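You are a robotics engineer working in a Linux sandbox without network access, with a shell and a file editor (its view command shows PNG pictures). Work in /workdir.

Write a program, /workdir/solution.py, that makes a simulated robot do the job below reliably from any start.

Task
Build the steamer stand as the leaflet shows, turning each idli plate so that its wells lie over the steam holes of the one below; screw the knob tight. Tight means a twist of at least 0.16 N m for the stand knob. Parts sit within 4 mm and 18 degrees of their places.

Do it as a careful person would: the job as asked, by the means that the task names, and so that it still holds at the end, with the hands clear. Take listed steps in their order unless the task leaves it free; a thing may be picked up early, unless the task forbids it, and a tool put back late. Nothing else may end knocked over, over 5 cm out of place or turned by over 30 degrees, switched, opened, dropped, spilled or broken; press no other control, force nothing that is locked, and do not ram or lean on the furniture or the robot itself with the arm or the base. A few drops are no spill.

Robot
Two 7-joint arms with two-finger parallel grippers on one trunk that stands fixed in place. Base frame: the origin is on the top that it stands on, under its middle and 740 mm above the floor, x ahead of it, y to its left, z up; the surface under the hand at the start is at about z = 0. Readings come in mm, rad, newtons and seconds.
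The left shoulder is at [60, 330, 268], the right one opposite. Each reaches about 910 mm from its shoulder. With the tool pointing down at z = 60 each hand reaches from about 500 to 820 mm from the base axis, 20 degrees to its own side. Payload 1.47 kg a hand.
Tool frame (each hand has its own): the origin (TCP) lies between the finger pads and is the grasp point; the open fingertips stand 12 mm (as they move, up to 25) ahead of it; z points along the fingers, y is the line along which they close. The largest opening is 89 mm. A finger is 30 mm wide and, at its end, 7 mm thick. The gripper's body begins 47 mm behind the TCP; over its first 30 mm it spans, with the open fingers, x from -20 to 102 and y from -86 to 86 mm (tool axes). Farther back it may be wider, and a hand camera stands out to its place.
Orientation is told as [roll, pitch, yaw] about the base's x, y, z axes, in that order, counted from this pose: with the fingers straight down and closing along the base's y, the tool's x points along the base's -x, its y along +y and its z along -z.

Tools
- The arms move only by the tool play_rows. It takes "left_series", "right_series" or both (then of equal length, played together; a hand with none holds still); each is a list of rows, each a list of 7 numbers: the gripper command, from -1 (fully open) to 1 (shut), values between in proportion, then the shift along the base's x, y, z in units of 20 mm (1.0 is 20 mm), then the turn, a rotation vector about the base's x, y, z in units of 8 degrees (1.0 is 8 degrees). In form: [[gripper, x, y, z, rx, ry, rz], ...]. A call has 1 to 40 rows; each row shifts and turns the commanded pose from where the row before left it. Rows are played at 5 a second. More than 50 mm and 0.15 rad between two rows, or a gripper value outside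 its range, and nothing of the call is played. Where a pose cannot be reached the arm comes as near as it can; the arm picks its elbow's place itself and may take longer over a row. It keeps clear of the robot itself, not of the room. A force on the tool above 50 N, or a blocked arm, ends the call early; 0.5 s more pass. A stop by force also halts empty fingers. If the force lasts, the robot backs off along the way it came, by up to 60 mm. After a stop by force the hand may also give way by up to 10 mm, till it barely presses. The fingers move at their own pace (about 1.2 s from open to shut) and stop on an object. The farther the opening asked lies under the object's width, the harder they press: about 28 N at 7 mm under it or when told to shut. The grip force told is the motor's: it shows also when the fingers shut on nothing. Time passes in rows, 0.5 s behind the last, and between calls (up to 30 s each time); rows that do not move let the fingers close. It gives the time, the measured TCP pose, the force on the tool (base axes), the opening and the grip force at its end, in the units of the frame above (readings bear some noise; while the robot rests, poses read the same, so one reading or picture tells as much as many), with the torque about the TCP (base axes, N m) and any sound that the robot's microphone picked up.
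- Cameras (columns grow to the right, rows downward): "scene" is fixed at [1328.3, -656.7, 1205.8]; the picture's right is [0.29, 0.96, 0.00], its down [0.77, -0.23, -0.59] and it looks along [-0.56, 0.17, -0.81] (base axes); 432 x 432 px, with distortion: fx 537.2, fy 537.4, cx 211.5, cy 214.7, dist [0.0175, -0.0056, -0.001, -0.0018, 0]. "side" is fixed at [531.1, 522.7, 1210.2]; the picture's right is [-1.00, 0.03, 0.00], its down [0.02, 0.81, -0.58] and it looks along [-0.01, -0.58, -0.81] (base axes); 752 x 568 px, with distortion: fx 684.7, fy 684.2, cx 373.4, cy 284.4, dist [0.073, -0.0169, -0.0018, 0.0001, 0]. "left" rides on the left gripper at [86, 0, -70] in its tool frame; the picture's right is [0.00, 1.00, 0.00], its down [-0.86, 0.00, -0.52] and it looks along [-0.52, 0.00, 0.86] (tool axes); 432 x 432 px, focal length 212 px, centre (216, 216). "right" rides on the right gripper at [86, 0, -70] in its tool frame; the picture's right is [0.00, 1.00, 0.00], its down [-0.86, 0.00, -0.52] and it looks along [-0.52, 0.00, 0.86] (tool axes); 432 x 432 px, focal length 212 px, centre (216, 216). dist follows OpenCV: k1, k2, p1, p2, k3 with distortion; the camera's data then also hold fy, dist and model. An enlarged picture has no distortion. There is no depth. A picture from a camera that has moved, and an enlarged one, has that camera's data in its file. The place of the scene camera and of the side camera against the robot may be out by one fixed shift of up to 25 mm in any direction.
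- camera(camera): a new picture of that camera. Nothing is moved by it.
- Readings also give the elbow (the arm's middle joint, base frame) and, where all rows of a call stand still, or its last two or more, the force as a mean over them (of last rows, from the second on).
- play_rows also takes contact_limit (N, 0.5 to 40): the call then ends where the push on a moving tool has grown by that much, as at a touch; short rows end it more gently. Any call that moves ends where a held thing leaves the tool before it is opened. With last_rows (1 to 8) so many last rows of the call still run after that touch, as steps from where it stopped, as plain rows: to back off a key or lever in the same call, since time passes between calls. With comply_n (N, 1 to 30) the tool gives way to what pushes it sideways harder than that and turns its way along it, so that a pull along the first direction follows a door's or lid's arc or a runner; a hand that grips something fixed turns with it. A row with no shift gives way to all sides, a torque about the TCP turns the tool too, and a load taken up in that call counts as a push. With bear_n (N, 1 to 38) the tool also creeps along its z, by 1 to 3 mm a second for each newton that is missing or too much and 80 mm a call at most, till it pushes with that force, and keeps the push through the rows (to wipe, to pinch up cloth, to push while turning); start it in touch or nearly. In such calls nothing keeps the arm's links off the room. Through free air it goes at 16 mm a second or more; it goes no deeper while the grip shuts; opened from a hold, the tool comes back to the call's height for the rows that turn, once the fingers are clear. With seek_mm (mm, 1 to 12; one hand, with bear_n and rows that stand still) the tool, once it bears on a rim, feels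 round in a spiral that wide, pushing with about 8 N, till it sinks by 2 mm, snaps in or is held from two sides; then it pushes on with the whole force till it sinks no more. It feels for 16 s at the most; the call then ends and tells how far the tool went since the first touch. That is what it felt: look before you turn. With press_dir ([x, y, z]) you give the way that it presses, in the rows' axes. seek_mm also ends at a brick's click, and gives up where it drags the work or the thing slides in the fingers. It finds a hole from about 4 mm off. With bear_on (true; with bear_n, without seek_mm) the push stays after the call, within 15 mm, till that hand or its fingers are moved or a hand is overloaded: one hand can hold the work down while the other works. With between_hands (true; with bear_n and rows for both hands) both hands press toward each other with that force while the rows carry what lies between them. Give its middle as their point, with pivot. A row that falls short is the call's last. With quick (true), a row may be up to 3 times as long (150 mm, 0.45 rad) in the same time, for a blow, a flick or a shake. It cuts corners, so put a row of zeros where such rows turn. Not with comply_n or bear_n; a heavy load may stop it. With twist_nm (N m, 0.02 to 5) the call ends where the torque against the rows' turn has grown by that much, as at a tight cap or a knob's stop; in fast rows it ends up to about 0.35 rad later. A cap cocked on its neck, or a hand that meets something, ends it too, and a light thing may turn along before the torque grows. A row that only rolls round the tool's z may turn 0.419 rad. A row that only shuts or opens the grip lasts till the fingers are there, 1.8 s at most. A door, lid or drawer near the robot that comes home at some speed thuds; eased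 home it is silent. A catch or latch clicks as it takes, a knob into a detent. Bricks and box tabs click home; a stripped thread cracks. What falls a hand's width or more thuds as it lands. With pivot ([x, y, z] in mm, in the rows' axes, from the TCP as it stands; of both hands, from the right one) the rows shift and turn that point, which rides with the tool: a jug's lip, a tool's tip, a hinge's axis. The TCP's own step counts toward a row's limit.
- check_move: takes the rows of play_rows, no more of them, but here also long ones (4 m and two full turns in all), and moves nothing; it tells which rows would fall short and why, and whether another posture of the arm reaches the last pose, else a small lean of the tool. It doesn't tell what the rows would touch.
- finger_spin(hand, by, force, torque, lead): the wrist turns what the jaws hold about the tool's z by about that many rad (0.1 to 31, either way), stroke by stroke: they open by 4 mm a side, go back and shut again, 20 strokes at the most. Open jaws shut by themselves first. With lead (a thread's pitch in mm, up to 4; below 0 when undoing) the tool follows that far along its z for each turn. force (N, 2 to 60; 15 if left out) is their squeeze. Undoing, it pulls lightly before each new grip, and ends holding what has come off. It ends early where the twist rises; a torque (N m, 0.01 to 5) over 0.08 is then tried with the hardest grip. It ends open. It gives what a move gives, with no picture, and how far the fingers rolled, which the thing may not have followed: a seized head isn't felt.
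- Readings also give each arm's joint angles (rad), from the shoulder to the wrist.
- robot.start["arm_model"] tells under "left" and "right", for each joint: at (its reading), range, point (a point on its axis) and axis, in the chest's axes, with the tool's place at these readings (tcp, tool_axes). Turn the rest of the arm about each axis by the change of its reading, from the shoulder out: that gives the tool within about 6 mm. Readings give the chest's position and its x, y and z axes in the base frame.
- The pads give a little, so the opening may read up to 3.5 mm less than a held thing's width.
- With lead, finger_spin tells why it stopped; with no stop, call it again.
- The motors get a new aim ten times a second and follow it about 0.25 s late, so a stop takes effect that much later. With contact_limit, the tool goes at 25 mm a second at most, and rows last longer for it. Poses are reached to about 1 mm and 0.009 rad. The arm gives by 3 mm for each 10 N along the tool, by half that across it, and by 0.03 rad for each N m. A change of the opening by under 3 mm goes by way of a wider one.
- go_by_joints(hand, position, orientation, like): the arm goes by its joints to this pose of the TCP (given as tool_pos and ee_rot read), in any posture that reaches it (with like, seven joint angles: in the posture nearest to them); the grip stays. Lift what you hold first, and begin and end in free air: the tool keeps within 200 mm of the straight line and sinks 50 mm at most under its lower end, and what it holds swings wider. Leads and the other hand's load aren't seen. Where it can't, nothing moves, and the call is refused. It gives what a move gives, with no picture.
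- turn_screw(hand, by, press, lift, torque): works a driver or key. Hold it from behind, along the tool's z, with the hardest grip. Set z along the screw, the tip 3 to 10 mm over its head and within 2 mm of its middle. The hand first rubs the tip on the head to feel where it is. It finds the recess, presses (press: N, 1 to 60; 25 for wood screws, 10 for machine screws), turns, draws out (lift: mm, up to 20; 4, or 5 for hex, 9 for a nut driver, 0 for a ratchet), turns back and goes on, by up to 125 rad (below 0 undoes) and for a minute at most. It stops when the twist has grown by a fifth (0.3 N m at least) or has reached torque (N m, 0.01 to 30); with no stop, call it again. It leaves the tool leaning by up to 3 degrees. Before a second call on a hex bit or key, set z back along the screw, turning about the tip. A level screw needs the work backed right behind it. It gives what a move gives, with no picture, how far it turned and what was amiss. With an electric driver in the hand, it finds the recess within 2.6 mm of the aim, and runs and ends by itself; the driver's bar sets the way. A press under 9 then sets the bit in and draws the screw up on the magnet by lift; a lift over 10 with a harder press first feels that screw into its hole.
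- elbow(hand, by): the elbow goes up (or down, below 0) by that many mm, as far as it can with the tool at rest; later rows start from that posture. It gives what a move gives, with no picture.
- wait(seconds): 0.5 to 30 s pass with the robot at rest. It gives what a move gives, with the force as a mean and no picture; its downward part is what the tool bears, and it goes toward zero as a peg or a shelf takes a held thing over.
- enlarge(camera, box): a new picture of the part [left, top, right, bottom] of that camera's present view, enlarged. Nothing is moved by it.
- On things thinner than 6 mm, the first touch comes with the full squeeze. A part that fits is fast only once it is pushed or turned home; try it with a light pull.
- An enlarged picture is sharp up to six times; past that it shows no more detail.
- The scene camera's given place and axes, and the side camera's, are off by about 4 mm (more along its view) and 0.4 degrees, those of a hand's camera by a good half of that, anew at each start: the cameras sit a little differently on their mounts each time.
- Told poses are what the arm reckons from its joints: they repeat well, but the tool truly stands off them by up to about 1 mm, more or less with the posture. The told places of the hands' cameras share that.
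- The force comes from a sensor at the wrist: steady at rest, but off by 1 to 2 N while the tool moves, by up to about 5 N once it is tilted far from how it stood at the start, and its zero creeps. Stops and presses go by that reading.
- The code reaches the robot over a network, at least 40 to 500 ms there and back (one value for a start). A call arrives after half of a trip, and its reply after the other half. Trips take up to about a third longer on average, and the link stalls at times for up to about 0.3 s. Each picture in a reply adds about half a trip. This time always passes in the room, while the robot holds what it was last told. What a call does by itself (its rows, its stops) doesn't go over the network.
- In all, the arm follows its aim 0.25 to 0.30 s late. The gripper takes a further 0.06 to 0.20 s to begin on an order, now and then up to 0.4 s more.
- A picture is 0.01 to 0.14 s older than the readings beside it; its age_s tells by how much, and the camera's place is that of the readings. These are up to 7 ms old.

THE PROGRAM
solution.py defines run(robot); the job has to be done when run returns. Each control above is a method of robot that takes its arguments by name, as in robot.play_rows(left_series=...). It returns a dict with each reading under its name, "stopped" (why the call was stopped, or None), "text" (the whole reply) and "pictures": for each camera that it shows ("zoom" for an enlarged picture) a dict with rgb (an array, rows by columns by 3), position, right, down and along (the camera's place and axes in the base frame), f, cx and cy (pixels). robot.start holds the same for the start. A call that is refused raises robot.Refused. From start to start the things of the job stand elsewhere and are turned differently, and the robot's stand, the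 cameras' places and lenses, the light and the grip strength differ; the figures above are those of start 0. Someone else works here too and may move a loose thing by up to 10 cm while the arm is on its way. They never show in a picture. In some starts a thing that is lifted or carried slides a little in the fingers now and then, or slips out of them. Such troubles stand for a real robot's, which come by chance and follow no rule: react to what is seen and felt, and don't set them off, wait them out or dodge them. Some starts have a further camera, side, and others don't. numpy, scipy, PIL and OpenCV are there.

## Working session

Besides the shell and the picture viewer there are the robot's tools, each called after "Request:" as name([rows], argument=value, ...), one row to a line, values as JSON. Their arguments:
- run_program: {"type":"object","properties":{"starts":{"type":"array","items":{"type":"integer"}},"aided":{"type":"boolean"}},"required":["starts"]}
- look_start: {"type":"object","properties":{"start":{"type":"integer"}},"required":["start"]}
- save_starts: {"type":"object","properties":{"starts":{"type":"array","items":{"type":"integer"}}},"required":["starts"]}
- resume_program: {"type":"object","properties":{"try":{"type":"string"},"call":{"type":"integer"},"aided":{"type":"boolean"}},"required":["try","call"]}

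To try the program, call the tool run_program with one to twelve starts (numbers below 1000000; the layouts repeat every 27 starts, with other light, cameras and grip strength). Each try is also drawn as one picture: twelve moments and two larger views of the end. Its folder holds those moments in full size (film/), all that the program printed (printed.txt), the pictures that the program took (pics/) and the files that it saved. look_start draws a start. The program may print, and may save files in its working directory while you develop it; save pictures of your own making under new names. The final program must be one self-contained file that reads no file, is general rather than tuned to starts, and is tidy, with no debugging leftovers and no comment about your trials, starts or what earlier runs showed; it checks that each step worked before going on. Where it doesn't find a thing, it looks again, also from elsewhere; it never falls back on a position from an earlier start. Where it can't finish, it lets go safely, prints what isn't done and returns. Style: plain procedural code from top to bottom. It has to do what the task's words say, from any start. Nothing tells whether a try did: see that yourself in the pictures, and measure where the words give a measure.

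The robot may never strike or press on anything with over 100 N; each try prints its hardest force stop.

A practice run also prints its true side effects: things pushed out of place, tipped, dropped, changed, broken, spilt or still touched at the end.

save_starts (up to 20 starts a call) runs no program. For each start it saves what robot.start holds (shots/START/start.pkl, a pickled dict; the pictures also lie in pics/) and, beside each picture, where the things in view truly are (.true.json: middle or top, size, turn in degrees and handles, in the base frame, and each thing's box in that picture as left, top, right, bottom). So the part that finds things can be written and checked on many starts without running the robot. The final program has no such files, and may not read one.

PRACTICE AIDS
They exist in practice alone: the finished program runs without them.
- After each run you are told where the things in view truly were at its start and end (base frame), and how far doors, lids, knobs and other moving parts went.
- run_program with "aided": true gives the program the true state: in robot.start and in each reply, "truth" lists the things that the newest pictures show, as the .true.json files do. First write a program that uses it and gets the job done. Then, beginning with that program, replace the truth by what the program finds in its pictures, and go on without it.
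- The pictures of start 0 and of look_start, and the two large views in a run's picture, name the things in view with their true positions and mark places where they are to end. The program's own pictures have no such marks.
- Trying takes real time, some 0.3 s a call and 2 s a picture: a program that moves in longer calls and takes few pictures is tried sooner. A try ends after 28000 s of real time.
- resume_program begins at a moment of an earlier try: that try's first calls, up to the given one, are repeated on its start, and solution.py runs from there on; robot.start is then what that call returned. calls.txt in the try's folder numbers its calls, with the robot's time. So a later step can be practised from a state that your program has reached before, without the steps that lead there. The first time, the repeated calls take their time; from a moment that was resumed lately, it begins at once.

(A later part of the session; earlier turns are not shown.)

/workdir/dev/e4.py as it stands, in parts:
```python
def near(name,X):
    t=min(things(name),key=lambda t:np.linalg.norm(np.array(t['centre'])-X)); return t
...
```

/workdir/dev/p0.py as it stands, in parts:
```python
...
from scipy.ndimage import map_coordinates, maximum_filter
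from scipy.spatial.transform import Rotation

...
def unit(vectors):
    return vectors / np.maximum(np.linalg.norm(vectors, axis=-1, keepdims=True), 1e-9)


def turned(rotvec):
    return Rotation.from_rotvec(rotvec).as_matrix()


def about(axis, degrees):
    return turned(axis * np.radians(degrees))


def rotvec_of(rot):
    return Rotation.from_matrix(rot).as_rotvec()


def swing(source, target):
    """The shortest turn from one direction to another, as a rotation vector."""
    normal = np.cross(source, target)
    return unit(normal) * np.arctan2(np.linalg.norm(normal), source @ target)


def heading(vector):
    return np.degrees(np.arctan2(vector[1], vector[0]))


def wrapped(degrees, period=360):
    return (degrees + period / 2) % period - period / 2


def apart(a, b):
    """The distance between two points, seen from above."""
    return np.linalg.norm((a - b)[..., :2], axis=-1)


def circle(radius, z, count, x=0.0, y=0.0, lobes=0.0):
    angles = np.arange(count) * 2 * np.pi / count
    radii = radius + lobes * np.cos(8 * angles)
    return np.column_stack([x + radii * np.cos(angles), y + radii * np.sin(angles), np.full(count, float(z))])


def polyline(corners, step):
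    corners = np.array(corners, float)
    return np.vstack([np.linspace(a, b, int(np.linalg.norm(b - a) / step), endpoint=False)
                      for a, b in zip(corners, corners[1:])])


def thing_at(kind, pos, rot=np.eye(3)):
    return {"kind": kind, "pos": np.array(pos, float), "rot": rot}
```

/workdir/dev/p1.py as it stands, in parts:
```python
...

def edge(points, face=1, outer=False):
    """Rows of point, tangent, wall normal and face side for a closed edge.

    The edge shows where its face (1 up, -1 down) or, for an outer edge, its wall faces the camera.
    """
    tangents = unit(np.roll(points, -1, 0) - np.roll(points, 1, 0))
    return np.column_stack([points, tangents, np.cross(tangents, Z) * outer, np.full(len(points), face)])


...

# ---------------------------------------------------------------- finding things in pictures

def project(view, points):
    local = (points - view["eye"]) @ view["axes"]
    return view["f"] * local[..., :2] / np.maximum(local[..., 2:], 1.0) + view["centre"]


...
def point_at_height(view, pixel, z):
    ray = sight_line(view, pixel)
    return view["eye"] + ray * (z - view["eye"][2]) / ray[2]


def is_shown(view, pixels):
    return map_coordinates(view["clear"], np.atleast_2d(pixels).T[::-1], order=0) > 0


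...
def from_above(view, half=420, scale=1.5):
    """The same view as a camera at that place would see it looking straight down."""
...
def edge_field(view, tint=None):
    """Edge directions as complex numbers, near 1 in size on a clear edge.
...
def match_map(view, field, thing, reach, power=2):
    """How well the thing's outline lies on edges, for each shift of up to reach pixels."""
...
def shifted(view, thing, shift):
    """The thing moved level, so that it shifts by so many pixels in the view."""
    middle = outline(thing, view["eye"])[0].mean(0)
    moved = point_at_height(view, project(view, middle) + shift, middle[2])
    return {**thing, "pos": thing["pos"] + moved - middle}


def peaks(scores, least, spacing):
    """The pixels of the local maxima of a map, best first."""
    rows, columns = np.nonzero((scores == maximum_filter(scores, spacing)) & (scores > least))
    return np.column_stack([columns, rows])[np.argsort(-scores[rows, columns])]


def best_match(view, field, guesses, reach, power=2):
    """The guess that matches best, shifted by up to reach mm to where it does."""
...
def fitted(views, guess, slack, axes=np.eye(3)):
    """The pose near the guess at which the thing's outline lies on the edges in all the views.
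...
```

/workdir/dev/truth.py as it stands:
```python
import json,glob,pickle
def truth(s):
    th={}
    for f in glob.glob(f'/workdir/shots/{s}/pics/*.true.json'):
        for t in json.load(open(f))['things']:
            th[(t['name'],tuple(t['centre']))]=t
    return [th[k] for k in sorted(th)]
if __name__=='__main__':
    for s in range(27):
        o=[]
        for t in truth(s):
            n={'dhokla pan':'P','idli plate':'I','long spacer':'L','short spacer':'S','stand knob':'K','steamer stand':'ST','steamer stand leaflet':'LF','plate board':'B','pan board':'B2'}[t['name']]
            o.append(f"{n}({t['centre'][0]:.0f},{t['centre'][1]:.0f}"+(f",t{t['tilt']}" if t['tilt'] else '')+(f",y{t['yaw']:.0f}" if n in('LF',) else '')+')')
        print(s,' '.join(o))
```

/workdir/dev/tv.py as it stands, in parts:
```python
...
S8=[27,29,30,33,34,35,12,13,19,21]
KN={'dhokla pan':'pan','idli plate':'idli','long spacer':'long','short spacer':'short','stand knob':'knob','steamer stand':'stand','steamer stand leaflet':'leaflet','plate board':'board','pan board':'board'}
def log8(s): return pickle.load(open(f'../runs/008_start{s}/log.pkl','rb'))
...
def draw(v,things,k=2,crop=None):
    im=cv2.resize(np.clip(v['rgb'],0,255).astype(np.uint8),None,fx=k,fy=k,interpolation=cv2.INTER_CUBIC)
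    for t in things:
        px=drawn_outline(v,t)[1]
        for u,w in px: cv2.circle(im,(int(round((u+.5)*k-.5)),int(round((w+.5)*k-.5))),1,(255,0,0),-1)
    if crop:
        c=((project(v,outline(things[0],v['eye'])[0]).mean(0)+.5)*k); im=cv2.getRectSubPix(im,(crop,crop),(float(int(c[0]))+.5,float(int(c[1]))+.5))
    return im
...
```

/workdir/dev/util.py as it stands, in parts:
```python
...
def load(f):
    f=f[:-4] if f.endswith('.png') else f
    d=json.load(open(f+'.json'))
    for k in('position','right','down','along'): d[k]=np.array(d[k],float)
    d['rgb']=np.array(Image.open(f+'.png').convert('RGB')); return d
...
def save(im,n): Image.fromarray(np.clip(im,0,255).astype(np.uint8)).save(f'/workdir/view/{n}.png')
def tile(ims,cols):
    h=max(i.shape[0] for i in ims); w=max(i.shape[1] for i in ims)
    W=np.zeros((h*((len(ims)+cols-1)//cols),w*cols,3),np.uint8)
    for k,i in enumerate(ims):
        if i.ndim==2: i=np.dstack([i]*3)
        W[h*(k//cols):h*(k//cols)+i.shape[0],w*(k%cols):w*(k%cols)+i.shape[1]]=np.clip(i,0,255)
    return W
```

```bash
cd /workdir/dev && python - <<'E'
s=open('p1.py').read()
a=s.index('def edge(points'); b=s.index('# ---------------------------------------------------------------- finding things in pictures')
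new='''def edge(points, face=1, wall=None, bead=0.0):
    """Rows of point, tangent, wall normal, face side and bead radius for a closed edge.

    The edge shows where its face (1 up, -1 down) or its wall faces the camera. wall is the rise
    of that wall's normal in degrees, 0 being outward. A bead's outline lies beside its middle line.
    """
    tangents = unit(np.roll(points, -1, 0) - np.roll(points, 1, 0))
    normals = np.zeros_like(points)
    if wall is not None:
        normals = np.cross(tangents, Z) * np.cos(np.radians(wall)) + Z * np.sin(np.radians(wall))
    return np.column_stack([points, tangents, normals, np.tile([face, bead], (len(points), 1))])


def rim_edges(radius, z, count):
    return [edge(circle(radius, z, count), bead=side) for side in (0.7, -0.7)]


def spacer_edges(length):
    return [edge(circle(8.8, length, 32), 1, 0), edge(circle(5.35, length, 24), 1),
            edge(circle(8.8, 0, 32), -1, 0), edge(circle(5.35, 0, 24), -1)]


def idli_edges():
    edges = [edge(circle(4.45, 1.3, 24)), *rim_edges(69.2, 9.4, 30)]
    for angle in (0, 120, 240):
        edges.append(edge(circle(25.4, 1.3, 30, x=38) @ about(Z, angle).T))
        for x, y, _ in [(48.3, 0, 0), *circle(8.5, 0, 6, x=48.3)]:
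            edges.append(edge(circle(2.3, 1.3, 5, x, y) @ about(Z, angle + 60).T))
    return edges


BOARD_HALF, BOARD_TOP = 162.5, 12.0
BOARD_RIM = polyline([(x * BOARD_HALF, y * BOARD_HALF, BOARD_TOP)
                      for x, y in ((1, 1), (-1, 1), (-1, -1), (1, -1), (1, 1))], 5)
ROD_TOP = 214.0
EDGES = {kind: np.vstack(edges) for kind, edges in {
    "board": [edge(BOARD_RIM[::2])],
    "leaflet": [edge(polyline([(-30, -210, 60), (0, -210, 2), (0, 210, 2), (-30, 210, 60)], 6))[1:-1]],
    "rim": [edge(circle(69.1, 0, 60))],
    "foot": [edge(circle(60.8, 3.5, 60))],
    "stand": [edge(circle(60.8, 3.5, 60)), edge(circle(13.1, 13, 16))],
    "tip": [edge(circle(3, ROD_TOP, 32), 1, 0), edge(circle(3.9, ROD_TOP - 1.6, 16), 0, 60)],
    "pan": [*rim_edges(69, 21.2, 60), edge(circle(64.5, 3.1, 60), 0, 165), edge(circle(12.3, 3.1, 20), 0, 12),
            edge(circle(8.4, 22, 24)), edge(circle(4.5, 22, 24))],
    "idli": idli_edges(),
    "long": spacer_edges(26),
    "short": spacer_edges(14),
    "knob": [edge(circle(15.6, 25.5, 64, lobes=0.65), 1, 0), edge(circle(15.8, 11, 32, lobes=0.65), -1, -20),
             edge(circle(9, 0, 24), -1, -40)],
}.items()}
# Round walls, whose outline depends on the viewpoint: radius, lower end, upper end, points a side.
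WALLS = {"stand": [(4, 25, 205, 20)], "tip": [(4, 180, 194, 6), (3.95, 197, 211, 8)], "long": [(9, 2, 24, 12)],
         "short": [(9, 2, 12, 8)], "knob": [(16, 12, 24, 8), (9, 1, 7, 4)]}


def outline(thing, eye):
    """The points and tangents of the edges of a thing that show from the eye."""
    eye = (eye - thing["pos"]) @ thing["rot"]
    rows = EDGES[thing["kind"]]
    sight = unit(eye - rows[:, :3])
    facing = (sight[:, 2] * rows[:, 9] > 0.1) | (np.sum(sight * rows[:, 6:9], 1) > 0.1)
    points = [(rows[:, :3] + unit(np.cross(rows[:, 3:6], sight)) * rows[:, 10:])[facing]]
    tangents = [rows[facing, 3:6]]
    for radius, low, high, count in WALLS.get(thing["kind"], []):
        if (high - low) * np.hypot(*unit(eye)[:2]) > 0.55 * radius:
            for side in (radius, -radius):
                points.append(unit(np.cross(Z, eye)) * side + np.outer(np.linspace(low, high, count), Z))
                tangents.append(np.tile(Z, (count, 1)))
    return np.vstack(points) @ thing["rot"].T + thing["pos"], np.vstack(tangents) @ thing["rot"].T


'''
open('p1.py','w').write(s[:a]+new+s[b:])
E
cat > p2.py <<'E'

# ---------------------------------------------------------------- the arm and the room it needs

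DOWN = np.diag([-1.0, 1.0, -1.0])
CAMERA_POS = np.array([85.7, 0.0, -69.9])
CAMERA_AXES = about(Y, -31.15) @ about(Z, 90)
ALONG, OUTWARD = unit(X - Y), unit(X + Y)  # along the table, and away from the wall behind it
ELBOW_ROOM = 140  # how far the elbow may go from the shoulder toward that wall
CRUISE = 320  # a height of the tool that clears everything on the table


def hand_rot(yaw, lean=0.0):
    """The tool pointing down; a lean above 0 raises the camera's side."""
    return about(Z, yaw) @ DOWN @ about(Y, lean)


def arm_of(start):
    model, chest, axes = start["arm_model"]["right"], start["chest position"], np.array(start["chest axes"])
    arm = {"at": np.array(model["at"]), "limits": np.array(model["range"]) + [0.1, -0.1],
           "points": model["point"] @ axes + chest, "axes": unit(model["axis"] @ axes),
           "tcp": model["tcp"] @ axes + chest, "tool": (model["tool_axes"] @ axes).T,
           "twists": np.zeros((7, 4, 4))}
    arm["limits"][3, 0] = 0.75  # short of a straight elbow
    for twist, point, axis in zip(arm["twists"], arm["points"], arm["axes"]):
        twist[:3] = np.column_stack([np.cross(np.eye(3), axis), np.cross(point, axis)])
    return arm


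def arm_at(arm, joints):
    """The tool's pose and the joints' points and axes at these joint angles."""
    angles = (joints - arm["at"])[:, None, None]
    frames = np.eye(4) + np.sin(angles) * arm["twists"] + (1 - np.cos(angles)) * arm["twists"] @ arm["twists"]
    for i in range(1, 7):
        frames[i] = frames[i - 1] @ frames[i]
    rots, shifts = frames[:, :3, :3], frames[:, :3, 3]
    return (rots[6] @ arm["tcp"] + shifts[6], rots[6] @ arm["tool"],
            np.einsum("nij,nj->ni", rots, arm["points"]) + shifts, np.einsum("nij,nj->ni", rots, arm["axes"]))


def joints_for(arm, joints, pose):
    """The joint angles after one row that leads to the pose, or None if the arm cannot follow."""
    new = joints
    for _ in range(7):
        pos, rot, points, axes = arm_at(arm, new)
        error = np.concatenate([(pose[0] - pos) / 1000, 0.3 * rotvec_of(pose[1] @ rot.T)])
        if error @ error < 1e-6:
            low, high = np.minimum(arm["limits"][:, 0], joints - 0.01), np.maximum(arm["limits"][:, 1], joints + 0.01)
            return new if np.all((low < new) & (new < high) & (abs(new - joints) < 0.6)) else None
        jacobian = np.vstack([np.cross(axes, pos - points).T / 1000, 0.3 * axes.T])
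        new = new + jacobian.T @ np.linalg.solve(jacobian @ jacobian.T + 1e-5 * np.eye(6), error)
    return None


def fingertips(opening):
    """How far the fingertips stand ahead of the TCP."""
    return np.sqrt(55 ** 2 - (opening / 2 - 9) ** 2) - 30


def gripper_boxes(opening):
    """The hand as boxes in the tool frame, each a lower and an upper corner; the four pad boxes come first."""
    tip, gap = fingertips(opening), opening / 2
    boxes = []
    for half, thick, back, front in ((15.5, 8, tip - 15, tip), (15.5, 13, tip - 37, tip - 15), (18, 42, -100, tip - 37)):
        boxes += [[(-half, gap, back), (half, gap + thick, front)], [(-half, -gap - thick, back), (half, -gap, front)]]
    return np.array(boxes + [[(-20, -55, -77), (37, 55, -44)], [(-38, -58, -150), (38, 58, -77)],
                             [(-58, -30, -120), (-34, 30, -80)], [(37, -20, -77), (102, 20, -62)],
                             [(37, -20, -140), (111, 20, -77)], [(-46, -80, -295), (46, 46, -150)]])


def box_corners(boxes):
    return np.stack([boxes[:, list(pick), [0, 1, 2]] for pick in np.ndindex(2, 2, 2)], 1)


def box_distance(boxes, points):
    if not len(points):
        return np.inf
    outside = np.maximum(np.maximum(boxes[:, :1] - points, points - boxes[:, 1:]), 0)
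    return np.sqrt(np.einsum("bpi,bpi->bp", outside, outside).min())


def post(radius, low, high, count, step):
    return np.vstack([circle(radius, z, count) for z in np.linspace(low, high, int((high - low) / step) + 2)])


DISC_TOP = np.vstack([circle(radius, 0, count) for radius, count in ((70, 72), (54, 24), (36, 16), (12, 8))])
# Points on the skin of each kind of thing.
SKINS = {
    "board": BOARD_RIM,
    "leaflet": np.array([(3 - 138 * up - back * 60 * (1 - up), y, 267 * up)
                         for up in np.linspace(0, 1, 18) for y in np.linspace(-215, 215, 24)
                         for back in ((0, 1) if abs(y) > 210 else (0,))]),
    "stand": np.vstack([circle(62, 5, 48), circle(40, 9, 16), circle(15, 15, 8), post(4, 15, ROD_TOP, 4, 8)]),
    "pan": np.vstack([DISC_TOP + 22 * Z, circle(67, 2, 48)]),
    "idli": np.vstack([DISC_TOP + 11 * Z, circle(68, 0, 48)]),
    "long": post(9, 0, 26, 12, 20),
    "short": post(9, 0, 14, 12, 20),
    "knob": np.vstack([post(16.5, 11, 26, 20, 20), circle(9, 0, 12)]),
}


def skin(thing):
    return SKINS[thing["kind"]] @ thing["rot"].T + thing["pos"]


def floor_height(boards, points, margin=0.0):
    """The height of what lies under the points: a board or the table."""
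    heights = np.zeros(np.shape(points)[:-1])
    for board in boards:
        local = (points - board["pos"]) @ board["rot"]
        heights = np.where(abs(local[..., :2]).max(-1) < BOARD_HALF + margin, BOARD_TOP, heights)
    return heights


def obstacles(job, but=None):
    """Points on everything that the arm has to keep clear of."""
    foot = job["shoulder"] * [1, 1, 0]
    things = job["boards"] + job["leaflets"] + job["stack"] + [t for t in job["loose"] if t is not but]
    return np.vstack([post(50, 0, 600, 16, 30), post(50, 15, 170, 16, 25) + foot, circle(66, 15, 32) + foot,
                      *map(skin, things)])


def hand_clearance(job, points, pose, boxes):
    """How far the hand is from the points; below 0 if it reaches into the table or a board."""
    corners = box_corners(boxes).reshape(-1, 3) @ pose[1].T + pose[0]
    if np.any(corners[:, 2] < floor_height(job["boards"], corners) + 1):
        return -1.0
    local = (points - pose[0]) @ pose[1]
    return box_distance(boxes, local[np.all((local > boxes.min((0, 1)) - 40) & (local < boxes.max((0, 1)) + 40), 1)])


def arm_clearance(job, points, joints, boxes):
    """How far the arm is from the points and the wall, and the hand from the shoulder."""
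    pos, rot, at, axes = arm_at(job["arm"], joints)
    if (at[0] - at[3]) @ OUTWARD > ELBOW_ROOM:
        return -1.0
    kink = at[4] - 342 * axes[4]
    bulges = at[0] + 70 * axes[1], kink - 65 * axes[3], at[4] - 62 * axes[5]
    links = [(at[0], at[2], 55), (bulges[0], bulges[0] + 130 * axes[2], 55), (at[3] - 65 * axes[3], at[3], 55),
             (kink, at[4], 46), (bulges[1], bulges[1] + 130 * axes[4], 48),
             (bulges[2], bulges[2] - 130 * axes[4], 45), (at[4], pos - 247 * rot[:, 2], 46)]
    tall = points[(points[:, 2] > 60) & (apart(points, at[0]) > 70)]
    gaps = [box_distance(boxes, (at[0] + np.outer([-60, 0], Z) - pos) @ rot) - 65,
            box_distance(boxes, (bulges[0] - pos)[None] @ rot) - 55]
    for a, b, radius in links:
        share = np.clip((tall - a) @ (b - a) / ((b - a) @ (b - a)), 0, 1)
        gaps += [np.linalg.norm(tall - a - np.outer(share, b - a), axis=1).min() - radius, min(a[2], b[2]) - radius - 45]
    return min(gaps)


def polar(job, pose, near=180.0):
    """A pose as bearing and distance from the shoulder, height, yaw against the bearing, and tilt."""
    bearing, tilt = heading(pose[0] - job["shoulder"]), swing(-Z, pose[1][:, 2])
    yaw = heading(-(turned(-tilt) @ pose[1])[:, 0]) - bearing
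    return np.array([bearing, apart(pose[0], job["shoulder"]), pose[0][2], near + wrapped(yaw - near), *tilt[:2]])


def pose_from_polar(job, values):
    bearing, distance, height, yaw, *tilt = values
    pos = job["shoulder"] * [1, 1, 0] + about(Z, bearing) @ [distance, 0, height]
    return pos, turned([*tilt, 0]) @ hand_rot(bearing + yaw)


def straight(start, goal, step=25.0):
    """The poses along a straight way, one for each row."""
    shift, turn = goal[0] - start[0], rotvec_of(goal[1] @ start[1].T)
    count = int(max(np.linalg.norm(shift) / step, np.linalg.norm(turn) / 0.12)) + 1
    return [(start[0] + shift * k / count, turned(turn * k / count) @ start[1]) for k in range(1, count + 1)]


def curved(job, stops):
    """The poses along a way round the shoulder through these polar stops, one for each row."""
    poses = []
    for a, b in zip(stops, stops[1:]):
        change = b - a
        length = np.linalg.norm([np.radians(change[0]) * max(a[1], b[1]), *change[1:3]])
        angle = abs(np.radians(change[0] + change[3])) + 0.8 * np.linalg.norm(change[4:])
        count = int(max(length / 40, angle / 0.135, np.linalg.norm(change[4:]) / 0.12)) + 1
        poses += [pose_from_polar(job, values) for values in np.linspace(a, b, count + 1)[1:]]
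    return poses


def follow(job, joints, poses, points, boxes, margin):
    """The joint angles at the end of the poses, or None if they are out of reach or not clear."""
    track = [joints]
    for pose in poses:
        track.append(joints_for(job["arm"], track[-1], pose))
        if track[-1] is None:
            return None
    for pose, angles in zip(poses[::-1], track[::-1]):
        if hand_clearance(job, points, pose, boxes) < margin or arm_clearance(job, points, angles, boxes) < 12:
            return None
    return track[-1]


def hand_boxes(job):
    """The boxes of the hand as it is now, with one round what it holds."""
    boxes = gripper_boxes(job["opening"])
    if job["held"] is None:
        return boxes
    return np.vstack([boxes, [[skin(job["held"]).min(0), skin(job["held"]).max(0)]]])


def way_to(job, goal):
    """A free way to the goal, as its poses and the last joint angles, or None."""
    points, boxes = obstacles(job), hand_boxes(job)
    margin = min(25, *(hand_clearance(job, points, pose, boxes) - 2 for pose in (job["pose"], goal)))
    if hand_clearance(job, points, goal, boxes) < 4:
        return None
    start, end = polar(job, job["pose"], 180 - np.degrees(job["joints"][6])), polar(job, goal)
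    up, over = start.copy(), end.copy()
    for stop in (up, over):
        stop[1:3] = np.clip(stop[1], 400, 580), max(stop[2], CRUISE)
    upright = (up + over) / 2 * [1, 1, 1, 1, 0, 0]
    risen = start + [0, 0, max(CRUISE - start[2], 0), 0, 0, 0]
    higher = [stop + [0, 0, 70, 0, 0, 0] for stop in (up, over)]
    choices = [[up, over], [up], [over], [up, upright, over], [risen, over], higher]
    if apart(goal[0], job["pose"][0]) < 120 or min(start[2], end[2]) > ROD_TOP + 40:
        choices.insert(0, [])
    for stops in choices:
        poses = curved(job, [start, *stops, end])
        joints = follow(job, job["joints"], poses, points, boxes, margin)
        if joints is not None:
            return poses, joints
    return None


# ---------------------------------------------------------------- moving and looking

def note(job, reply):
    """Keeps the readings of a reply."""
    job["pose"] = (np.array(reply["right_tool_pos"], float),
                   Rotation.from_euler("xyz", reply["right_ee_rot"]).as_matrix() @ DOWN)
    job["joints"] = np.array(reply["right_joint angles"], float)
    job["opening"] = float(reply["right_opening"])
    return reply


def row(grip, shift=(0, 0, 0), turn=(0, 0, 0)):
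    return [float(value) for value in (grip, *np.divide(shift, 20), *np.degrees(turn) / 8)]


def play(job, poses, **options):
    """Moves the hand through the poses and tells whether it got to the last."""
    for first in range(0, len(poses), 40):
        part = [job["pose"], *poses[first:first + 40]]
        rows = [row(job["grip"], b[0] - a[0], rotvec_of(b[1] @ a[1].T)) for a, b in zip(part, part[1:])]
        reply = note(job, job["robot"].play_rows(right_series=rows, **options))
        pos, rot = job["pose"]
        if reply["stopped"] or np.linalg.norm(pos - part[-1][0]) > 6 or np.linalg.norm(rot - part[-1][1]) > 0.05:
            return False
    return True


def shift_by(job, shift, step=25.0, **options):
    return play(job, straight(job["pose"], (job["pose"][0] + shift, job["pose"][1]), step), **options)


def travel(job, goal):
    way = way_to(job, goal)
    return way is not None and play(job, way[0])


def set_opening(job, width):
    job["grip"] = float(np.clip(1 - width / 44.5, -1, 1))
    note(job, job["robot"].play_rows(right_series=[row(job["grip"])]))


def camera_at(job, pose):
    """Where the hand's camera is and looks at this pose, with what is known of its mounting error."""
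    axes = pose[1] @ CAMERA_AXES
    return {"eye": pose[0] + pose[1] @ CAMERA_POS + axes @ job["mount"][:3], "axes": axes @ turned(job["mount"][3:]),
            "f": job["lens"]["f"], "centre": np.array([job["lens"]["cx"], job["lens"]["cy"]]) - 0.5, "pose": pose}


def view_of(job, picture):
    """A picture of the hand's camera, with its true place and a mask of what the hand does not hide."""
    rot = Rotation.from_matrix(np.column_stack([picture["right"], picture["down"], picture["along"]])
                               @ CAMERA_AXES.T).as_matrix()
    pos = picture["position"] - rot @ CAMERA_POS
    view = {**camera_at(job, (pos, rot)), "f": picture["f"], "centre": np.array([picture["cx"], picture["cy"]]) - 0.5,
            "rgb": np.float32(picture["rgb"]), "clear": np.zeros(picture["rgb"].shape[:2], np.uint8)}
    view["clear"][3:-3, 3:-3] = 1
    for corners in box_corners(gripper_boxes(job["opening"])[:7]):
        corners[:, 2] = np.maximum(corners[:, 2], -75)
        cv2.fillConvexPoly(view["clear"], cv2.convexHull(np.int32(project(view, corners @ rot.T + pos))), 0)
    return view


def look(job, point=None, radius=None):
    """A new view: the whole picture, or enlarged to so many mm round a point."""
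    if point is None:
        picture = job["robot"].camera(camera="right")["pictures"]["right"]
    else:
        camera, size = camera_at(job, job["pose"]), len(job["lens"]["rgb"])
        depth = max((point - camera["eye"]) @ camera["axes"][:, 2], 30)
        side = int(np.clip(2 * radius * camera["f"] * np.linalg.norm(point - camera["eye"]) / depth ** 2, size / 6, size))
        left, top = (int(value) for value in np.clip(project(camera, point) - side / 2, 0, size - side))
        picture = job["robot"].enlarge(camera="right", box=[left, top, left + side, top + side])["pictures"]["zoom"]
    view = view_of(job, picture)
    job["pose"] = view["pose"]  # the picture tells the pose more finely than the readings do
    return view


def pose_for_eye(eye, rot):
    return eye - rot @ CAMERA_POS, rot

E
cat > t5.py <<'E'
from tv import *
exec(open('p2.py').read())
st=pickle.load(open('../shots/0/start.pkl','rb'))
job=dict(arm=arm_of(st),boards=[],leaflets=[],stack=[],loose=[],held=None); job['shoulder']=job['arm']['points'][0]; note(job,st)
for z in (25,130):
  for roll in (0,12,20,28,35,42):
    best=None
    for r in range(600,900,5):
        R=hand_rot(-20-90)@about(X,-roll); g=(job['shoulder']*[1,1,0]+about(Z,-20)@[r,0,z]-25*R[:,2],R)
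        t=time.time(); w=way_to(job,g); t=time.time()-t
        if w is None: break
        best=r,w[1],len(w[0]),t
    print(z,roll,best,round(t,3))
for yaw in (90,180,270):
  for z in (40,120,200,320):
    for r in range(420,100,-10):
        w=way_to(job,(job['shoulder']*[1,1,0]+about(Z,55)@[r,0,z],hand_rot(55+yaw)))
        if w is None: break
        best=r,w[1]
    print('inner',yaw,z,best)
E
python t5.py
```

```text
25 0 (710, array([-0.57,  1.18,  0.55,  0.8 , -0.53,  1.26, -1.39]), 43, 0.031697750091552734) 0.077
25 12 (765, array([-0.52,  1.19,  0.4 ,  0.82, -0.43,  0.99, -1.42]), 45, 0.028967618942260742) 0.075
25 20 (800, array([-0.48,  1.22,  0.3 ,  0.8 , -0.36,  0.82, -1.44]), 46, 0.034166574478149414) 0.084
25 28 (830, array([-0.44,  1.25,  0.21,  0.79, -0.28,  0.63, -1.46]), 48, 0.035366058349609375) 0.082
25 35 (850, array([-0.42,  1.27,  0.14,  0.81, -0.22,  0.45, -1.47]), 48, 0.03385734558105469) 0.086
25 42 None 0.001
130 0 (700, array([-0.55,  1.03,  0.51,  0.75, -0.44,  1.43, -1.42]), 39, 0.05081915855407715) 0.074
130 12 (755, array([-0.54,  1.02,  0.44,  0.82, -0.41,  1.15, -1.43]), 42, 0.03129982948303223) 0.078
130 20 (795, array([-0.49,  1.06,  0.34,  0.78, -0.34,  0.99, -1.45]), 44, 0.033761024475097656) 0.081
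130 28 (830, array([-0.45,  1.11,  0.24,  0.76, -0.27,  0.81, -1.47]), 46, 0.03746819496154785) 0.09
130 35 (855, array([-0.42,  1.13,  0.17,  0.77, -0.21,  0.64, -1.49]), 46, 0.035894155502319336) 0.085
130 42 (875, array([-0.39,  1.16,  0.09,  0.79, -0.14,  0.46, -1.51]), 48, 0.03635811805725098) 0.088
inner 90 40 (220, array([ 0.26, -0.66,  1.01,  3.06,  0.93,  0.71,  0.98]))
inner 90 120 (260, array([ 0.18, -0.83,  0.84,  2.86,  0.7 ,  1.03,  1.03]))
inner 90 200 (280, array([ 0.11, -0.88,  0.72,  2.66,  0.56,  1.27,  1.05]))
inner 90 320 (260, array([ 0.03, -0.97,  0.55,  2.38,  0.45,  1.65,  1.02]))
inner 180 40 (230, array([ 0.37, -0.51,  0.82,  3.05,  0.72,  0.58, -0.47]))
inner 180 120 (260, array([ 0.32, -0.74,  0.7 ,  2.88,  0.56,  0.95, -0.43]))
inner 180 200 (290, array([ 0.25, -0.76,  0.63,  2.65,  0.45,  1.19, -0.41]))
inner 180 320 (280, array([ 0.21, -0.82,  0.49,  2.35,  0.35,  1.55, -0.41]))
inner 270 40 (230, array([ 0.45, -0.48,  0.72,  3.06,  0.63,  0.55, -1.97]))
inner 270 120 (260, array([ 0.45, -0.68,  0.56,  2.89,  0.44,  0.9 , -1.91]))
inner 270 200 (290, array([ 0.39, -0.7 ,  0.51,  2.65,  0.35,  1.15, -1.89]))
inner 270 320 (290, array([ 0.64, -0.67,  0.22,  2.35,  0.14,  1.46, -1.73]))
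```

```bash
cd /workdir/dev && sed -i 's|"board": \[edge(BOARD_RIM\[::2\])\],|"board": [edge(BOARD_RIM[::2], 0, 168), edge(BOARD_RIM[::2] * [1, 1, 0], 0, 0)],|' p1.py && cat > p3.py <<'E'

# ---------------------------------------------------------------- finding the things on the table

DISCS, SPACERS = ("pan", "idli"), ("long", "short")
LENGTH = {"stand": 13.0, "pan": 22.0, "idli": 1.3, "long": 26.0, "short": 14.0, "knob": 26.0}  # from seat to seat
RADIUS = {"stand": 62.0, "pan": 70.0, "idli": 70.0, "long": 9.0, "short": 9.0, "knob": 16.0}
RIM_HEIGHT = {"pan": 21.2, "idli": 9.4}
TILTS = [np.eye(3)] + [about(about(Z, angle) @ X, 10) for angle in range(0, 360, 30)]
# Places of the camera that together show the table: along it, outward and the tool's lean.
VIEWPOINTS = [(610, 170, 14), (880, 170, 24), (340, 170, 12)]
OTHER_VIEWPOINTS = [(250, 300, 12), (470, 280, 14), (750, 280, 20), (940, 60, 28), (720, 0, 14), (470, 40, 14)]


def middle(thing):
    return thing["pos"] + thing["rot"][:, 2] * LENGTH[thing["kind"]] / 2


def is_lying(thing):
    return abs(thing["rot"][2, 2]) < 0.6


def visit(job, viewpoint):
    along, outward, lean = viewpoint
    return travel(job, pose_for_eye(along * ALONG + outward * OUTWARD + 440 * Z, hand_rot(135, lean)))


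def ring_places(view, kind, z):
    """The places where a wide view shows a ring of this kind at this height, clearest first."""
    level = from_above(view)
    ring, reach = thing_at(kind, [*view["eye"][:2], z]), len(level["rgb"]) // 2
    scores = match_map(level, edge_field(level), ring, reach)
    return [shifted(level, ring, pixel - reach)["pos"] for pixel in peaks(scores, 0.33, 41)[:10]]


def covered(view, things, margin):
    """A mask of where these things lie in a view."""
    mask = np.zeros_like(view["clear"])
    for thing in things:
        points = skin(thing)
        for part in (points[:72], points[72:]) if thing["kind"] == "stand" else (points,):
            cv2.fillConvexPoly(mask, cv2.convexHull(np.int32(project(view, part))), 1)
    return maximum_filter(mask, 2 * margin + 1) > 0


def spot_places(job, view):
    """The places where a wide view shows something small on the table that is not yet known."""
    level = from_above(view)
    ground = np.float32(cv2.medianBlur(np.uint8(level["rgb"]), 41))
    contrast = np.linalg.norm(np.log((cv2.GaussianBlur(level["rgb"], (0, 0), 1) + 15) / (ground + 15)), axis=2)
    contrast = cv2.GaussianBlur(contrast, (0, 0), 3.5)
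    table = maximum_filter(ground[..., 1:].mean(2) > ground[..., 0], 25) | covered(level, job["boards"], 8)
    free = table & ~covered(level, job["leaflets"] + job["stack"] + job["loose"], 2) & (level["clear"] > 0)
    places = [point_at_height(level, pixel, 22) for pixel in peaks(contrast, 0.14, 13) if free[pixel[1], pixel[0]]]
    return [p for p in places if 130 < apart(p, job["shoulder"]) < 950 and (p - job["shoulder"]) @ OUTWARD > 0]


def disc_in(view, near, reach):
    """The pan or plate that best explains the view near a place."""
    field, found = edge_field(view), []
    for kind in DISCS:
        yaws = range(0, 120, 5) if kind == "idli" else [0]
        level = best_match(view, field, [thing_at(kind, near - RIM_HEIGHT[kind] * Z, about(Z, yaw)) for yaw in yaws], reach)
        guesses = [thing_at(kind, level["pos"] - drop * Z, tilt @ level["rot"]) for tilt in TILTS for drop in (0, 8)]
        found.append(fitted([view], best_match(view, field, guesses, 10), [8, 8, 6, 10, 10, 10 * (kind == "idli")]))
    return max(found, key=lambda thing: thing["score"])


def colour_of(view, thing):
    mask = covered(view, [thing], 0) & (view["clear"] > 0)
    return view["rgb"][mask].mean(0) if mask.any() else np.zeros(3)


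def small_part_in(view, near, reach, floor):
    """The spacer or knob, standing or lying, that best explains the view near a place."""
    field, found = edge_field(view), []
    for kind in (*SPACERS, "knob"):
        standing = [thing_at(kind, [*near[:2], floor], about(Z, yaw)) for yaw in range(0, 45 if kind == "knob" else 1, 9)]
        lying = [about(Z, yaw) @ about(Y, 90) for yaw in range(0, 360 if kind == "knob" else 180, 12)]
        lying = [thing_at(kind, [*near[:2], floor + RADIUS[kind]] - rot[:, 2] * LENGTH[kind] / 2, rot) for rot in lying]
        for guesses in (standing, lying):
            thing = fitted([view], best_match(view, field, guesses, reach), [3, 3, 4, 0, 0, 8 * (len(guesses) > 1)])
            red, _, blue = colour_of(view, thing)
            if (blue < 0.6 * red) != (kind == "short"):
                thing["score"] = 0.0
            found.append(thing)
    return max(found, key=lambda thing: thing["score"])


def settled(job, view, thing):
    """A small part, put at the height at which it rests on the table or on a board."""
    level = middle(thing)[2] - (RADIUS[thing["kind"]] if is_lying(thing) else LENGTH[thing["kind"]] / 2)
    sight = middle(thing) - view["eye"]
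    floor = floor_height(job["boards"], middle(thing) + sight * (BOARD_TOP / 2 - level) / sight[2], 4)
    guess = {**thing, "pos": thing["pos"] + sight * (floor - level) / sight[2]}
    return fitted([view], guess, [3, 3, 0.3, 0, 0, 5 * (is_lying(thing) or thing["kind"] == "knob")])


def find_fixtures(job, views):
    """Adds the boards and the leaflet that the newest of these wide views shows."""
    level = from_above(views[-1], 560, 4)
    below = level["eye"] * [1, 1, 0]
    board = best_match(level, edge_field(level, [-0.4, -0.4, -0.4]) * ~covered(level, job["boards"], 3),
                       [thing_at("board", below, about(Z, yaw)) for yaw in range(0, 90, 2)], 260, 1)
    if board["score"] > 0.4:
        job["boards"].append(board)
    behind = below - OUTWARD * ((below - job["shoulder"]) @ OUTWARD - 150)
    leaflet = best_match(level, edge_field(level, [1.6, 0, -1]) * ~covered(level, job["boards"], 3),
                         [thing_at("leaflet", behind, about(Z, yaw)) for yaw in range(15, 76, 2)], 220, 1)
    if leaflet["score"] > max([0.45] + [known["match"] for known in job["leaflets"]]):
        job["leaflets"] = [{**leaflet, "match": leaflet["score"]}]
    for name in ("boards", "leaflets"):
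        job[name] = [fitted(views, thing, [3, 3, 0, 0, 0, 1]) for thing in job[name]]


def find_parts(job, view, extent=np.inf):
    """Adds the parts that a wide view shows, each checked in an enlarged view."""
    def is_new(place, kind):
        return (abs((place - view["eye"]) @ ALONG) < extent and is_shown(view, project(view, place))[0] and
                all(apart(place, middle(t)) > 0.75 * (RADIUS[t["kind"]] + RADIUS[kind]) for t in job["stack"] + job["loose"]))

    for place in ring_places(view, "rim", 30):
        if is_new(place, "pan"):
            disc = disc_in(look(job, place, 85), [*place[:2], 33], 14)
            if disc["score"] > 0.45:
                job["loose"].append(disc)
    for place in [place for place in spot_places(job, view) if is_new(place, "long")][:14]:
        if is_new(place, "long"):
            close = look(job, place, 40)
            part = small_part_in(close, place, 14, BOARD_TOP / 2)
            if part["score"] > 0.45 and is_new(middle(part), part["kind"]):
                job["loose"].append(settled(job, close, part))


def survey(job, viewpoints):
    views = []
    for viewpoint in viewpoints:
        if visit(job, viewpoint):
            views.append(look(job))
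            find_fixtures(job, views)
            find_parts(job, views[-1], 260)


def rod_in(view, pos, reach):
    return fitted([view], best_match(view, edge_field(view), [thing_at("tip", pos)], reach), [5, 5, 0, 0, 0, 0])


def put_stack(job, pos):
    shift = pos - job["stack"][0]["pos"]
    for thing in job["stack"]:
        thing["pos"] = thing["pos"] + shift


def find_stand(job):
    """Looks for the stand by its widest ring and its rod, and tells whether it was found."""
    rims = [t["pos"][2] + RIM_HEIGHT[t["kind"]] for t in job["stack"] if t["kind"] in DISCS]
    for viewpoint in VIEWPOINTS + OTHER_VIEWPOINTS:
        if not visit(job, viewpoint):
            continue
        view = look(job)
        for place in (ring_places(view, "rim", rims[-1]) if rims else ring_places(view, "foot", 0))[:5]:
            place = place * [1, 1, 0]
            if is_shown(view, project(view, place + ROD_TOP * Z))[0]:
                rod = rod_in(look(job, place + ROD_TOP * Z, 30), place, 12)
                if rod["score"] > 0.5:
                    job["stack"] = job["stack"] or [thing_at("stand", rod["pos"])]
                    put_stack(job, rod["pos"])
                    return True
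    return False


def calibrate(job):
    """Works out how the hand's camera sits on its mount, from views of the rod's tip from all round."""
    stand, sightings = job["stack"][0]["pos"], []
    bearing = heading(stand - job["shoulder"])
    for yaw, lean, distance, aside in ((150, 5, 150, 0), (85, -8, 150, 30), (180, 30, 230, -60),
                                       (285, 0, 145, -20), (250, -10, 220, 70), (170, -12, 150, 0)):
        rot = hand_rot(bearing + yaw, lean)
        if travel(job, pose_for_eye(stand + ROD_TOP * Z + rot @ (aside * Y - distance * CAMERA_AXES[:, 2]), rot)):
            view = look(job, stand + ROD_TOP * Z, 28)
            rod = rod_in(view, stand, 18)
            if rod["score"] > 0.45:
                sightings.append((view, project(view, rod["pos"] + ROD_TOP * Z)))

    def misses(unknown):
        tip, gaps = stand + ROD_TOP * Z + unknown[6:], []
        for view, pixel in sightings:
            camera = {**camera_at({**job, "mount": unknown[:6]}, view["pose"]), "f": view["f"], "centre": view["centre"]}
            gaps += list((project(camera, tip) - pixel) * np.linalg.norm(tip - camera["eye"]) / view["f"])
        return np.concatenate([gaps, 0.4 * unknown / [3, 3, 3, 0.004, 0.004, 0.004, 50, 50, 0.5]])

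    if len(sightings) < 4:
        return False
    result = least_squares(misses, np.zeros(9))
    if abs(result.fun[:-9]).max() > 1.2:
        return False
    job["mount"] = result.x[:6]
    put_stack(job, stand + result.x[6:])
    return True


def begin(robot):
    """Raises both hands, parks the left one and returns the state of the job."""
    job = {"robot": robot, "arm": arm_of(robot.start), "lens": robot.start["pictures"]["right"], "mount": np.zeros(6),
           "grip": -1.0, "held": None, "boards": [], "leaflets": [], "loose": [], "stack": []}
    job["shoulder"] = job["arm"]["points"][0]
    left, right = np.array(robot.start["left_tool_pos"]), np.array(robot.start["right_tool_pos"])
    note(job, robot.play_rows(
        left_series=[row(-1, Z * (340 - left[2]) / 4)] * 4 + [row(-1, (380 - left) * [1, 1, 0] / 12, 0.05 * Z)] * 12,
        right_series=[row(-1, Z * (350 - right[2]) / 4)] * 4 + [row(-1, turn=0.1 * Z)] * 12))
    return job

E
sed -i 's/^from scipy.spatial.transform import Rotation/from scipy.optimize import least_squares\nfrom scipy.spatial.transform import Rotation/' p0.py
cat > dbg.py <<'E'

# ======== development wrapper (not part of the final program)
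import pickle as _pk, time as _tm, traceback as _tb
_LOG=[]; _ST={'clock':0,'truth':None,'n':0,'pic':0}
def _slim(x,d=0):
    if isinstance(x,dict):
        if 'robot' in x: return 'job'
        return {k:_slim(v,d+1) for k,v in x.items() if k not in('rgb','clear','pictures','arm_model')}
    if isinstance(x,(list,tuple)): return [_slim(v,d+1) for v in x]
    return x
def _state(job): return _slim({k:v for k,v in job.items() if k not in('robot','arm','lens')})
class _Robot:
    def __init__(s,r): s.r=r; s.start=r.start; s.Refused=r.Refused
    def __getattr__(s,name):
        def call(**kw):
            o=getattr(s.r,name)(**kw); _ST['n']+=1
            if 'clock' in o: _ST['clock']=o['clock']
            e=dict(t='call',n=_ST['n'],clock=_ST['clock'],name=name,kw=kw,out=_slim(o))
            for p in o.get('pictures',{}).values():
                p['id']=_ST['n']; e['pic']={**_slim(p),'png':cv2.imencode('.png',p['rgb'],[cv2.IMWRITE_PNG_COMPRESSION,1])[1]}
            _LOG.append(e); return o
        return call
def _wrap(name):
    f=globals()[name]
    def g(*a,**k):
        t=_tm.process_time(); e=dict(t='fn',name=name,n=_ST['n'],clock=_ST['clock'],args=_slim(a),kw=_slim(k))
        if a and isinstance(a[0],dict) and 'robot' in a[0]: e['job']=_state(a[0]); _ST['job']=a[0]
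        _LOG.append(e); o=f(*a,**k); e.update(out=_slim(o),cpu=_tm.process_time()-t,end=_ST['n']); return o
    globals()[name]=g
_vo=view_of
def view_of(job,p): return {**_vo(job,p),'id':p.get('id'),'opening':job['opening']}
for _n in 'disc_in small_part_in rod_in fitted travel find_stand calibrate survey find_parts find_fixtures fetch plan_grasp look_again grasp held_pose thread lower sight_rod set_down screw_knob release fit_part check_stack search'.split():
    if _n in globals(): _wrap(_n)
_run=run
def run(robot):
    try: _run(_Robot(robot))
    except BaseException: print(_tb.format_exc()[-900:])
    print('clock',_ST['clock'],'calls',_ST['n'],'cpu',round(_tm.process_time()))
    _pk.dump(dict(log=_LOG,start=robot.start,job=_state(_ST['job'])),open('log.pkl','wb'))
E
cat > e6.py <<'E'

def run(robot):
    job = begin(robot)
    print(find_stand(job), calibrate(job))
    survey(job, VIEWPOINTS)
    print(len(job['boards']), len(job['leaflets']), sorted(t['kind'] for t in job['loose']))
E
cat > t6.py <<'E'
from tv import *
exec(open('p2.py').read()+open('p3.py').read())
ims=[]
for s in S8:
    LOG,st=log8(s)
    job=dict(arm=arm_of(st),boards=[],leaflets=[],stack=[],loose=[],held=None,lens=st['pictures']['right']); job['shoulder']=job['arm']['points'][0]; note(job,st)
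    x=pickle.load(open('cal8.pkl','rb'))[s]; job['mount']=np.r_[x[:3],np.radians(x[3:6])]
    W=[view_of(job,p) for k,p,e in LOG if k=='wide']; W=[W[1],W[0],W[2]]; t=time.time()
    for i in range(3): find_fixtures(job,W[:i+1])
    print(s,round(time.time()-t,1),[(b['kind'],b['pos'][:2],round(heading(b['rot'][:,0])),round(b.get('match',b['score']),2)) for b in job['boards']+job['leaflets']],[(e['centre'][:2],e['yaw']) for e in st['truth'] if KN[e['name']] in('board','leaflet')])
    if s in(34,13):
        for v in W:
            im=draw(v,job['boards']+job['leaflets']+[thing_at('rim',p) for p in ring_places(v,'rim',30)],1); im[v['clear']==0]//=2; ims.append(im)
save(tile(ims,3),'a')
E
python t6.py | sed 's/np.float64//g; s/array//g'
```

```text
27 0.9 [('board', ([ 340.59, -176.13]), 45, (0.72)), ('board', ([ 722.71, -527.92]), 40, (0.3)), ('leaflet', ([ 361.78, -568.94]), 33, 0.71)] [([283.0, -619.0], 123.0), ([341.0, -175.0], 135.0)]
29 0.9 [('board', ([341.91, -87.08]), 45, (0.73)), ('board', ([ 719.2 , -456.77]), 48, (0.37)), ('leaflet', ([ 339.11, -463.12]), 53, 0.88)] [([343.0, -88.0], 135.0), ([282.0, -540.0], 143.0)]
30 0.9 [('board', ([ 332.53, -155.5 ]), 43, (0.74)), ('board', ([ 705.63, -547.09]), 45, (0.47)), ('leaflet', ([ 370.74, -568.98]), 45, 0.7)] [([305.0, -635.0], 135.0), ([333.0, -156.0], 133.0)]
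33 0.8 [('board', ([ 330.35, -163.13]), 43, (0.67)), ('board', ([ 728.19, -525.25]), 47, (0.38)), ('leaflet', ([ 345.48, -498.22]), 42, 0.84)] [([282.0, -567.0], 132.0), ([331.0, -164.0], 132.0)]
34 0.8 [('board', ([ 341.9 , -159.55]), 45, (0.77)), ('board', ([ 703.89, -551.28]), 43, (0.3)), ('leaflet', ([ 329.73, -519.27]), 41, 0.84)] [([259.0, -580.0], 131.0), ([343.0, -159.0], 135.0)]
35 0.8 [('board', ([ 304.05, -127.68]), 43, (0.74)), ('board', ([ 646.81, -484.32]), 47, (0.41)), ('leaflet', ([ 375.27, -562.24]), 41, 0.71)] [([304.0, -624.0], 131.0), ([305.0, -127.0], 134.0)]
12 0.8 [('board', ([ 323.48, -158.63]), 45, (0.77)), ('board', ([ 722.39, -536.73]), 52, (0.25)), ('leaflet', ([ 363.05, -548.  ]), 43, 0.72)] [([296.0, -610.0], 133.0), ([324.0, -157.0], 135.0)]
13 0.8 [('board', ([ 344.35, -162.05]), 44, (0.51)), ('board', ([ 718.34, -530.11]), 45, (0.34)), ('leaflet', ([ 354.93, -548.11]), 57, 0.74)] [([305.0, -626.0], 147.0), ([343.0, -159.0], 135.0)]
19 0.8 [('board', ([351.81, -84.57]), 46, (0.67)), ('board', ([ 716.7 , -467.21]), 41, (0.29)), ('leaflet', ([ 378.45, -488.35]), 37, 0.79)] [([303.0, -545.0], 128.0), ([352.0, -83.0], 136.0)]
21 1.0 [('board', ([377.07, -44.6 ]), 46, (0.68)), ('board', ([ 752.87, -410.95]), 48, (0.62)), ('leaflet', ([ 419.28, -446.14]), 52, 0.79)] [([361.0, -524.0], 142.0), ([376.0, -47.0], 136.0)]
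```

View /workdir/view/a.png

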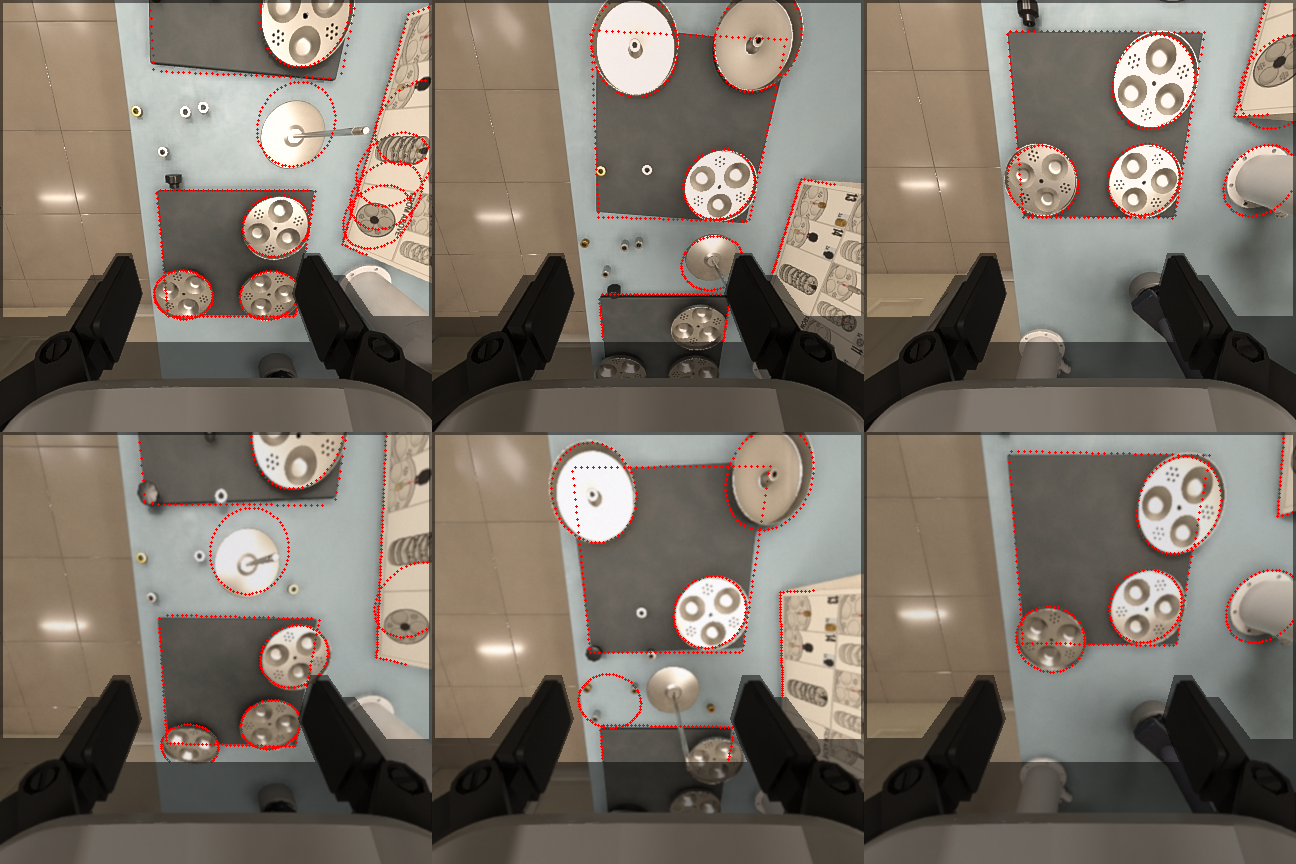

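```bash
cd /workdir/dev && python -c "
from truth import *
for s in range(40):
    print([ (t['name'],t['size'],t['centre'],t['yaw']) for t in truth(s) if 'pan board' in t['name']] or '',end='')
print([t for t in truth(0) if 'board' in t['name']])"
sed -i 's/\[-0.4, -0.4, -0.4\]/[-0.1, -0.1, -0.1]/; s/fitted(views, thing, \[3, 3, 0, 0, 0, 1\])/fitted(views, thing, [8, 8, 0, 0, 0, 4])/' p3.py; python t6.py | sed 's/np.float64//g; s/array//g'
```

```text
[('pan board', [325.0, 325.0, 12.0], [685.0, -506.0, 6.0], 137.0)][{'name': 'plate board', 'centre': [341.0, -175.0, 6.0], 'size': [325.0, 325.0, 12.0], 'yaw': 135.0, 'tilt': 0, 'foot_top_z': [0.0, 12.0], 'box': [6, 0, 263, 231]}]
27 0.8 [('board', ([ 340.58, -176.12]), 45, (0.72)), ('board', ([ 718.29, -535.89]), 45, (0.68)), ('leaflet', ([ 361.8 , -568.99]), 33, 0.71)] [([283.0, -619.0], 123.0), ([341.0, -175.0], 135.0)]
29 0.8 [('board', ([341.81, -86.98]), 45, (0.72)), ('leaflet', ([ 339.  , -463.04]), 53, 0.88)] [([343.0, -88.0], 135.0), ([282.0, -540.0], 143.0)]
30 0.8 [('board', ([ 332.13, -155.48]), 43, (0.78)), ('leaflet', ([ 370.84, -569.07]), 45, 0.7)] [([305.0, -635.0], 135.0), ([333.0, -156.0], 133.0)]
33 0.8 [('board', ([ 330.51, -163.15]), 43, (0.67)), ('leaflet', ([ 350.28, -503.46]), 42, 0.84)] [([282.0, -567.0], 132.0), ([331.0, -164.0], 132.0)]
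34 0.8 [('board', ([ 341.93, -159.52]), 45, (0.77)), ('leaflet', ([ 329.86, -519.39]), 41, 0.84)] [([259.0, -580.0], 131.0), ([343.0, -159.0], 135.0)]
35 0.8 [('board', ([ 303. , -126.8]), 44, (0.78)), ('leaflet', ([ 375.3 , -562.27]), 41, 0.71)] [([304.0, -624.0], 131.0), ([305.0, -127.0], 134.0)]
12 0.8 [('board', ([ 323.14, -158.24]), 44, (0.78)), ('leaflet', ([ 363.83, -548.85]), 43, 0.72)] [([296.0, -610.0], 133.0), ([324.0, -157.0], 135.0)]
13 0.8 [('board', ([ 343.04, -160.93]), 45, (0.7)), ('leaflet', ([ 354.85, -548.07]), 57, 0.74)] [([305.0, -626.0], 147.0), ([343.0, -159.0], 135.0)]
19 0.7 [('board', ([351.89, -84.45]), 46, (0.67)), ('leaflet', ([ 378.61, -488.55]), 37, 0.79)] [([303.0, -545.0], 128.0), ([352.0, -83.0], 136.0)]
21 0.8 [('board', ([375.66, -43.31]), 46, (0.79)), ('leaflet', ([ 419.23, -446.12]), 52, 0.79)] [([361.0, -524.0], 142.0), ([376.0, -47.0], 136.0)]
```

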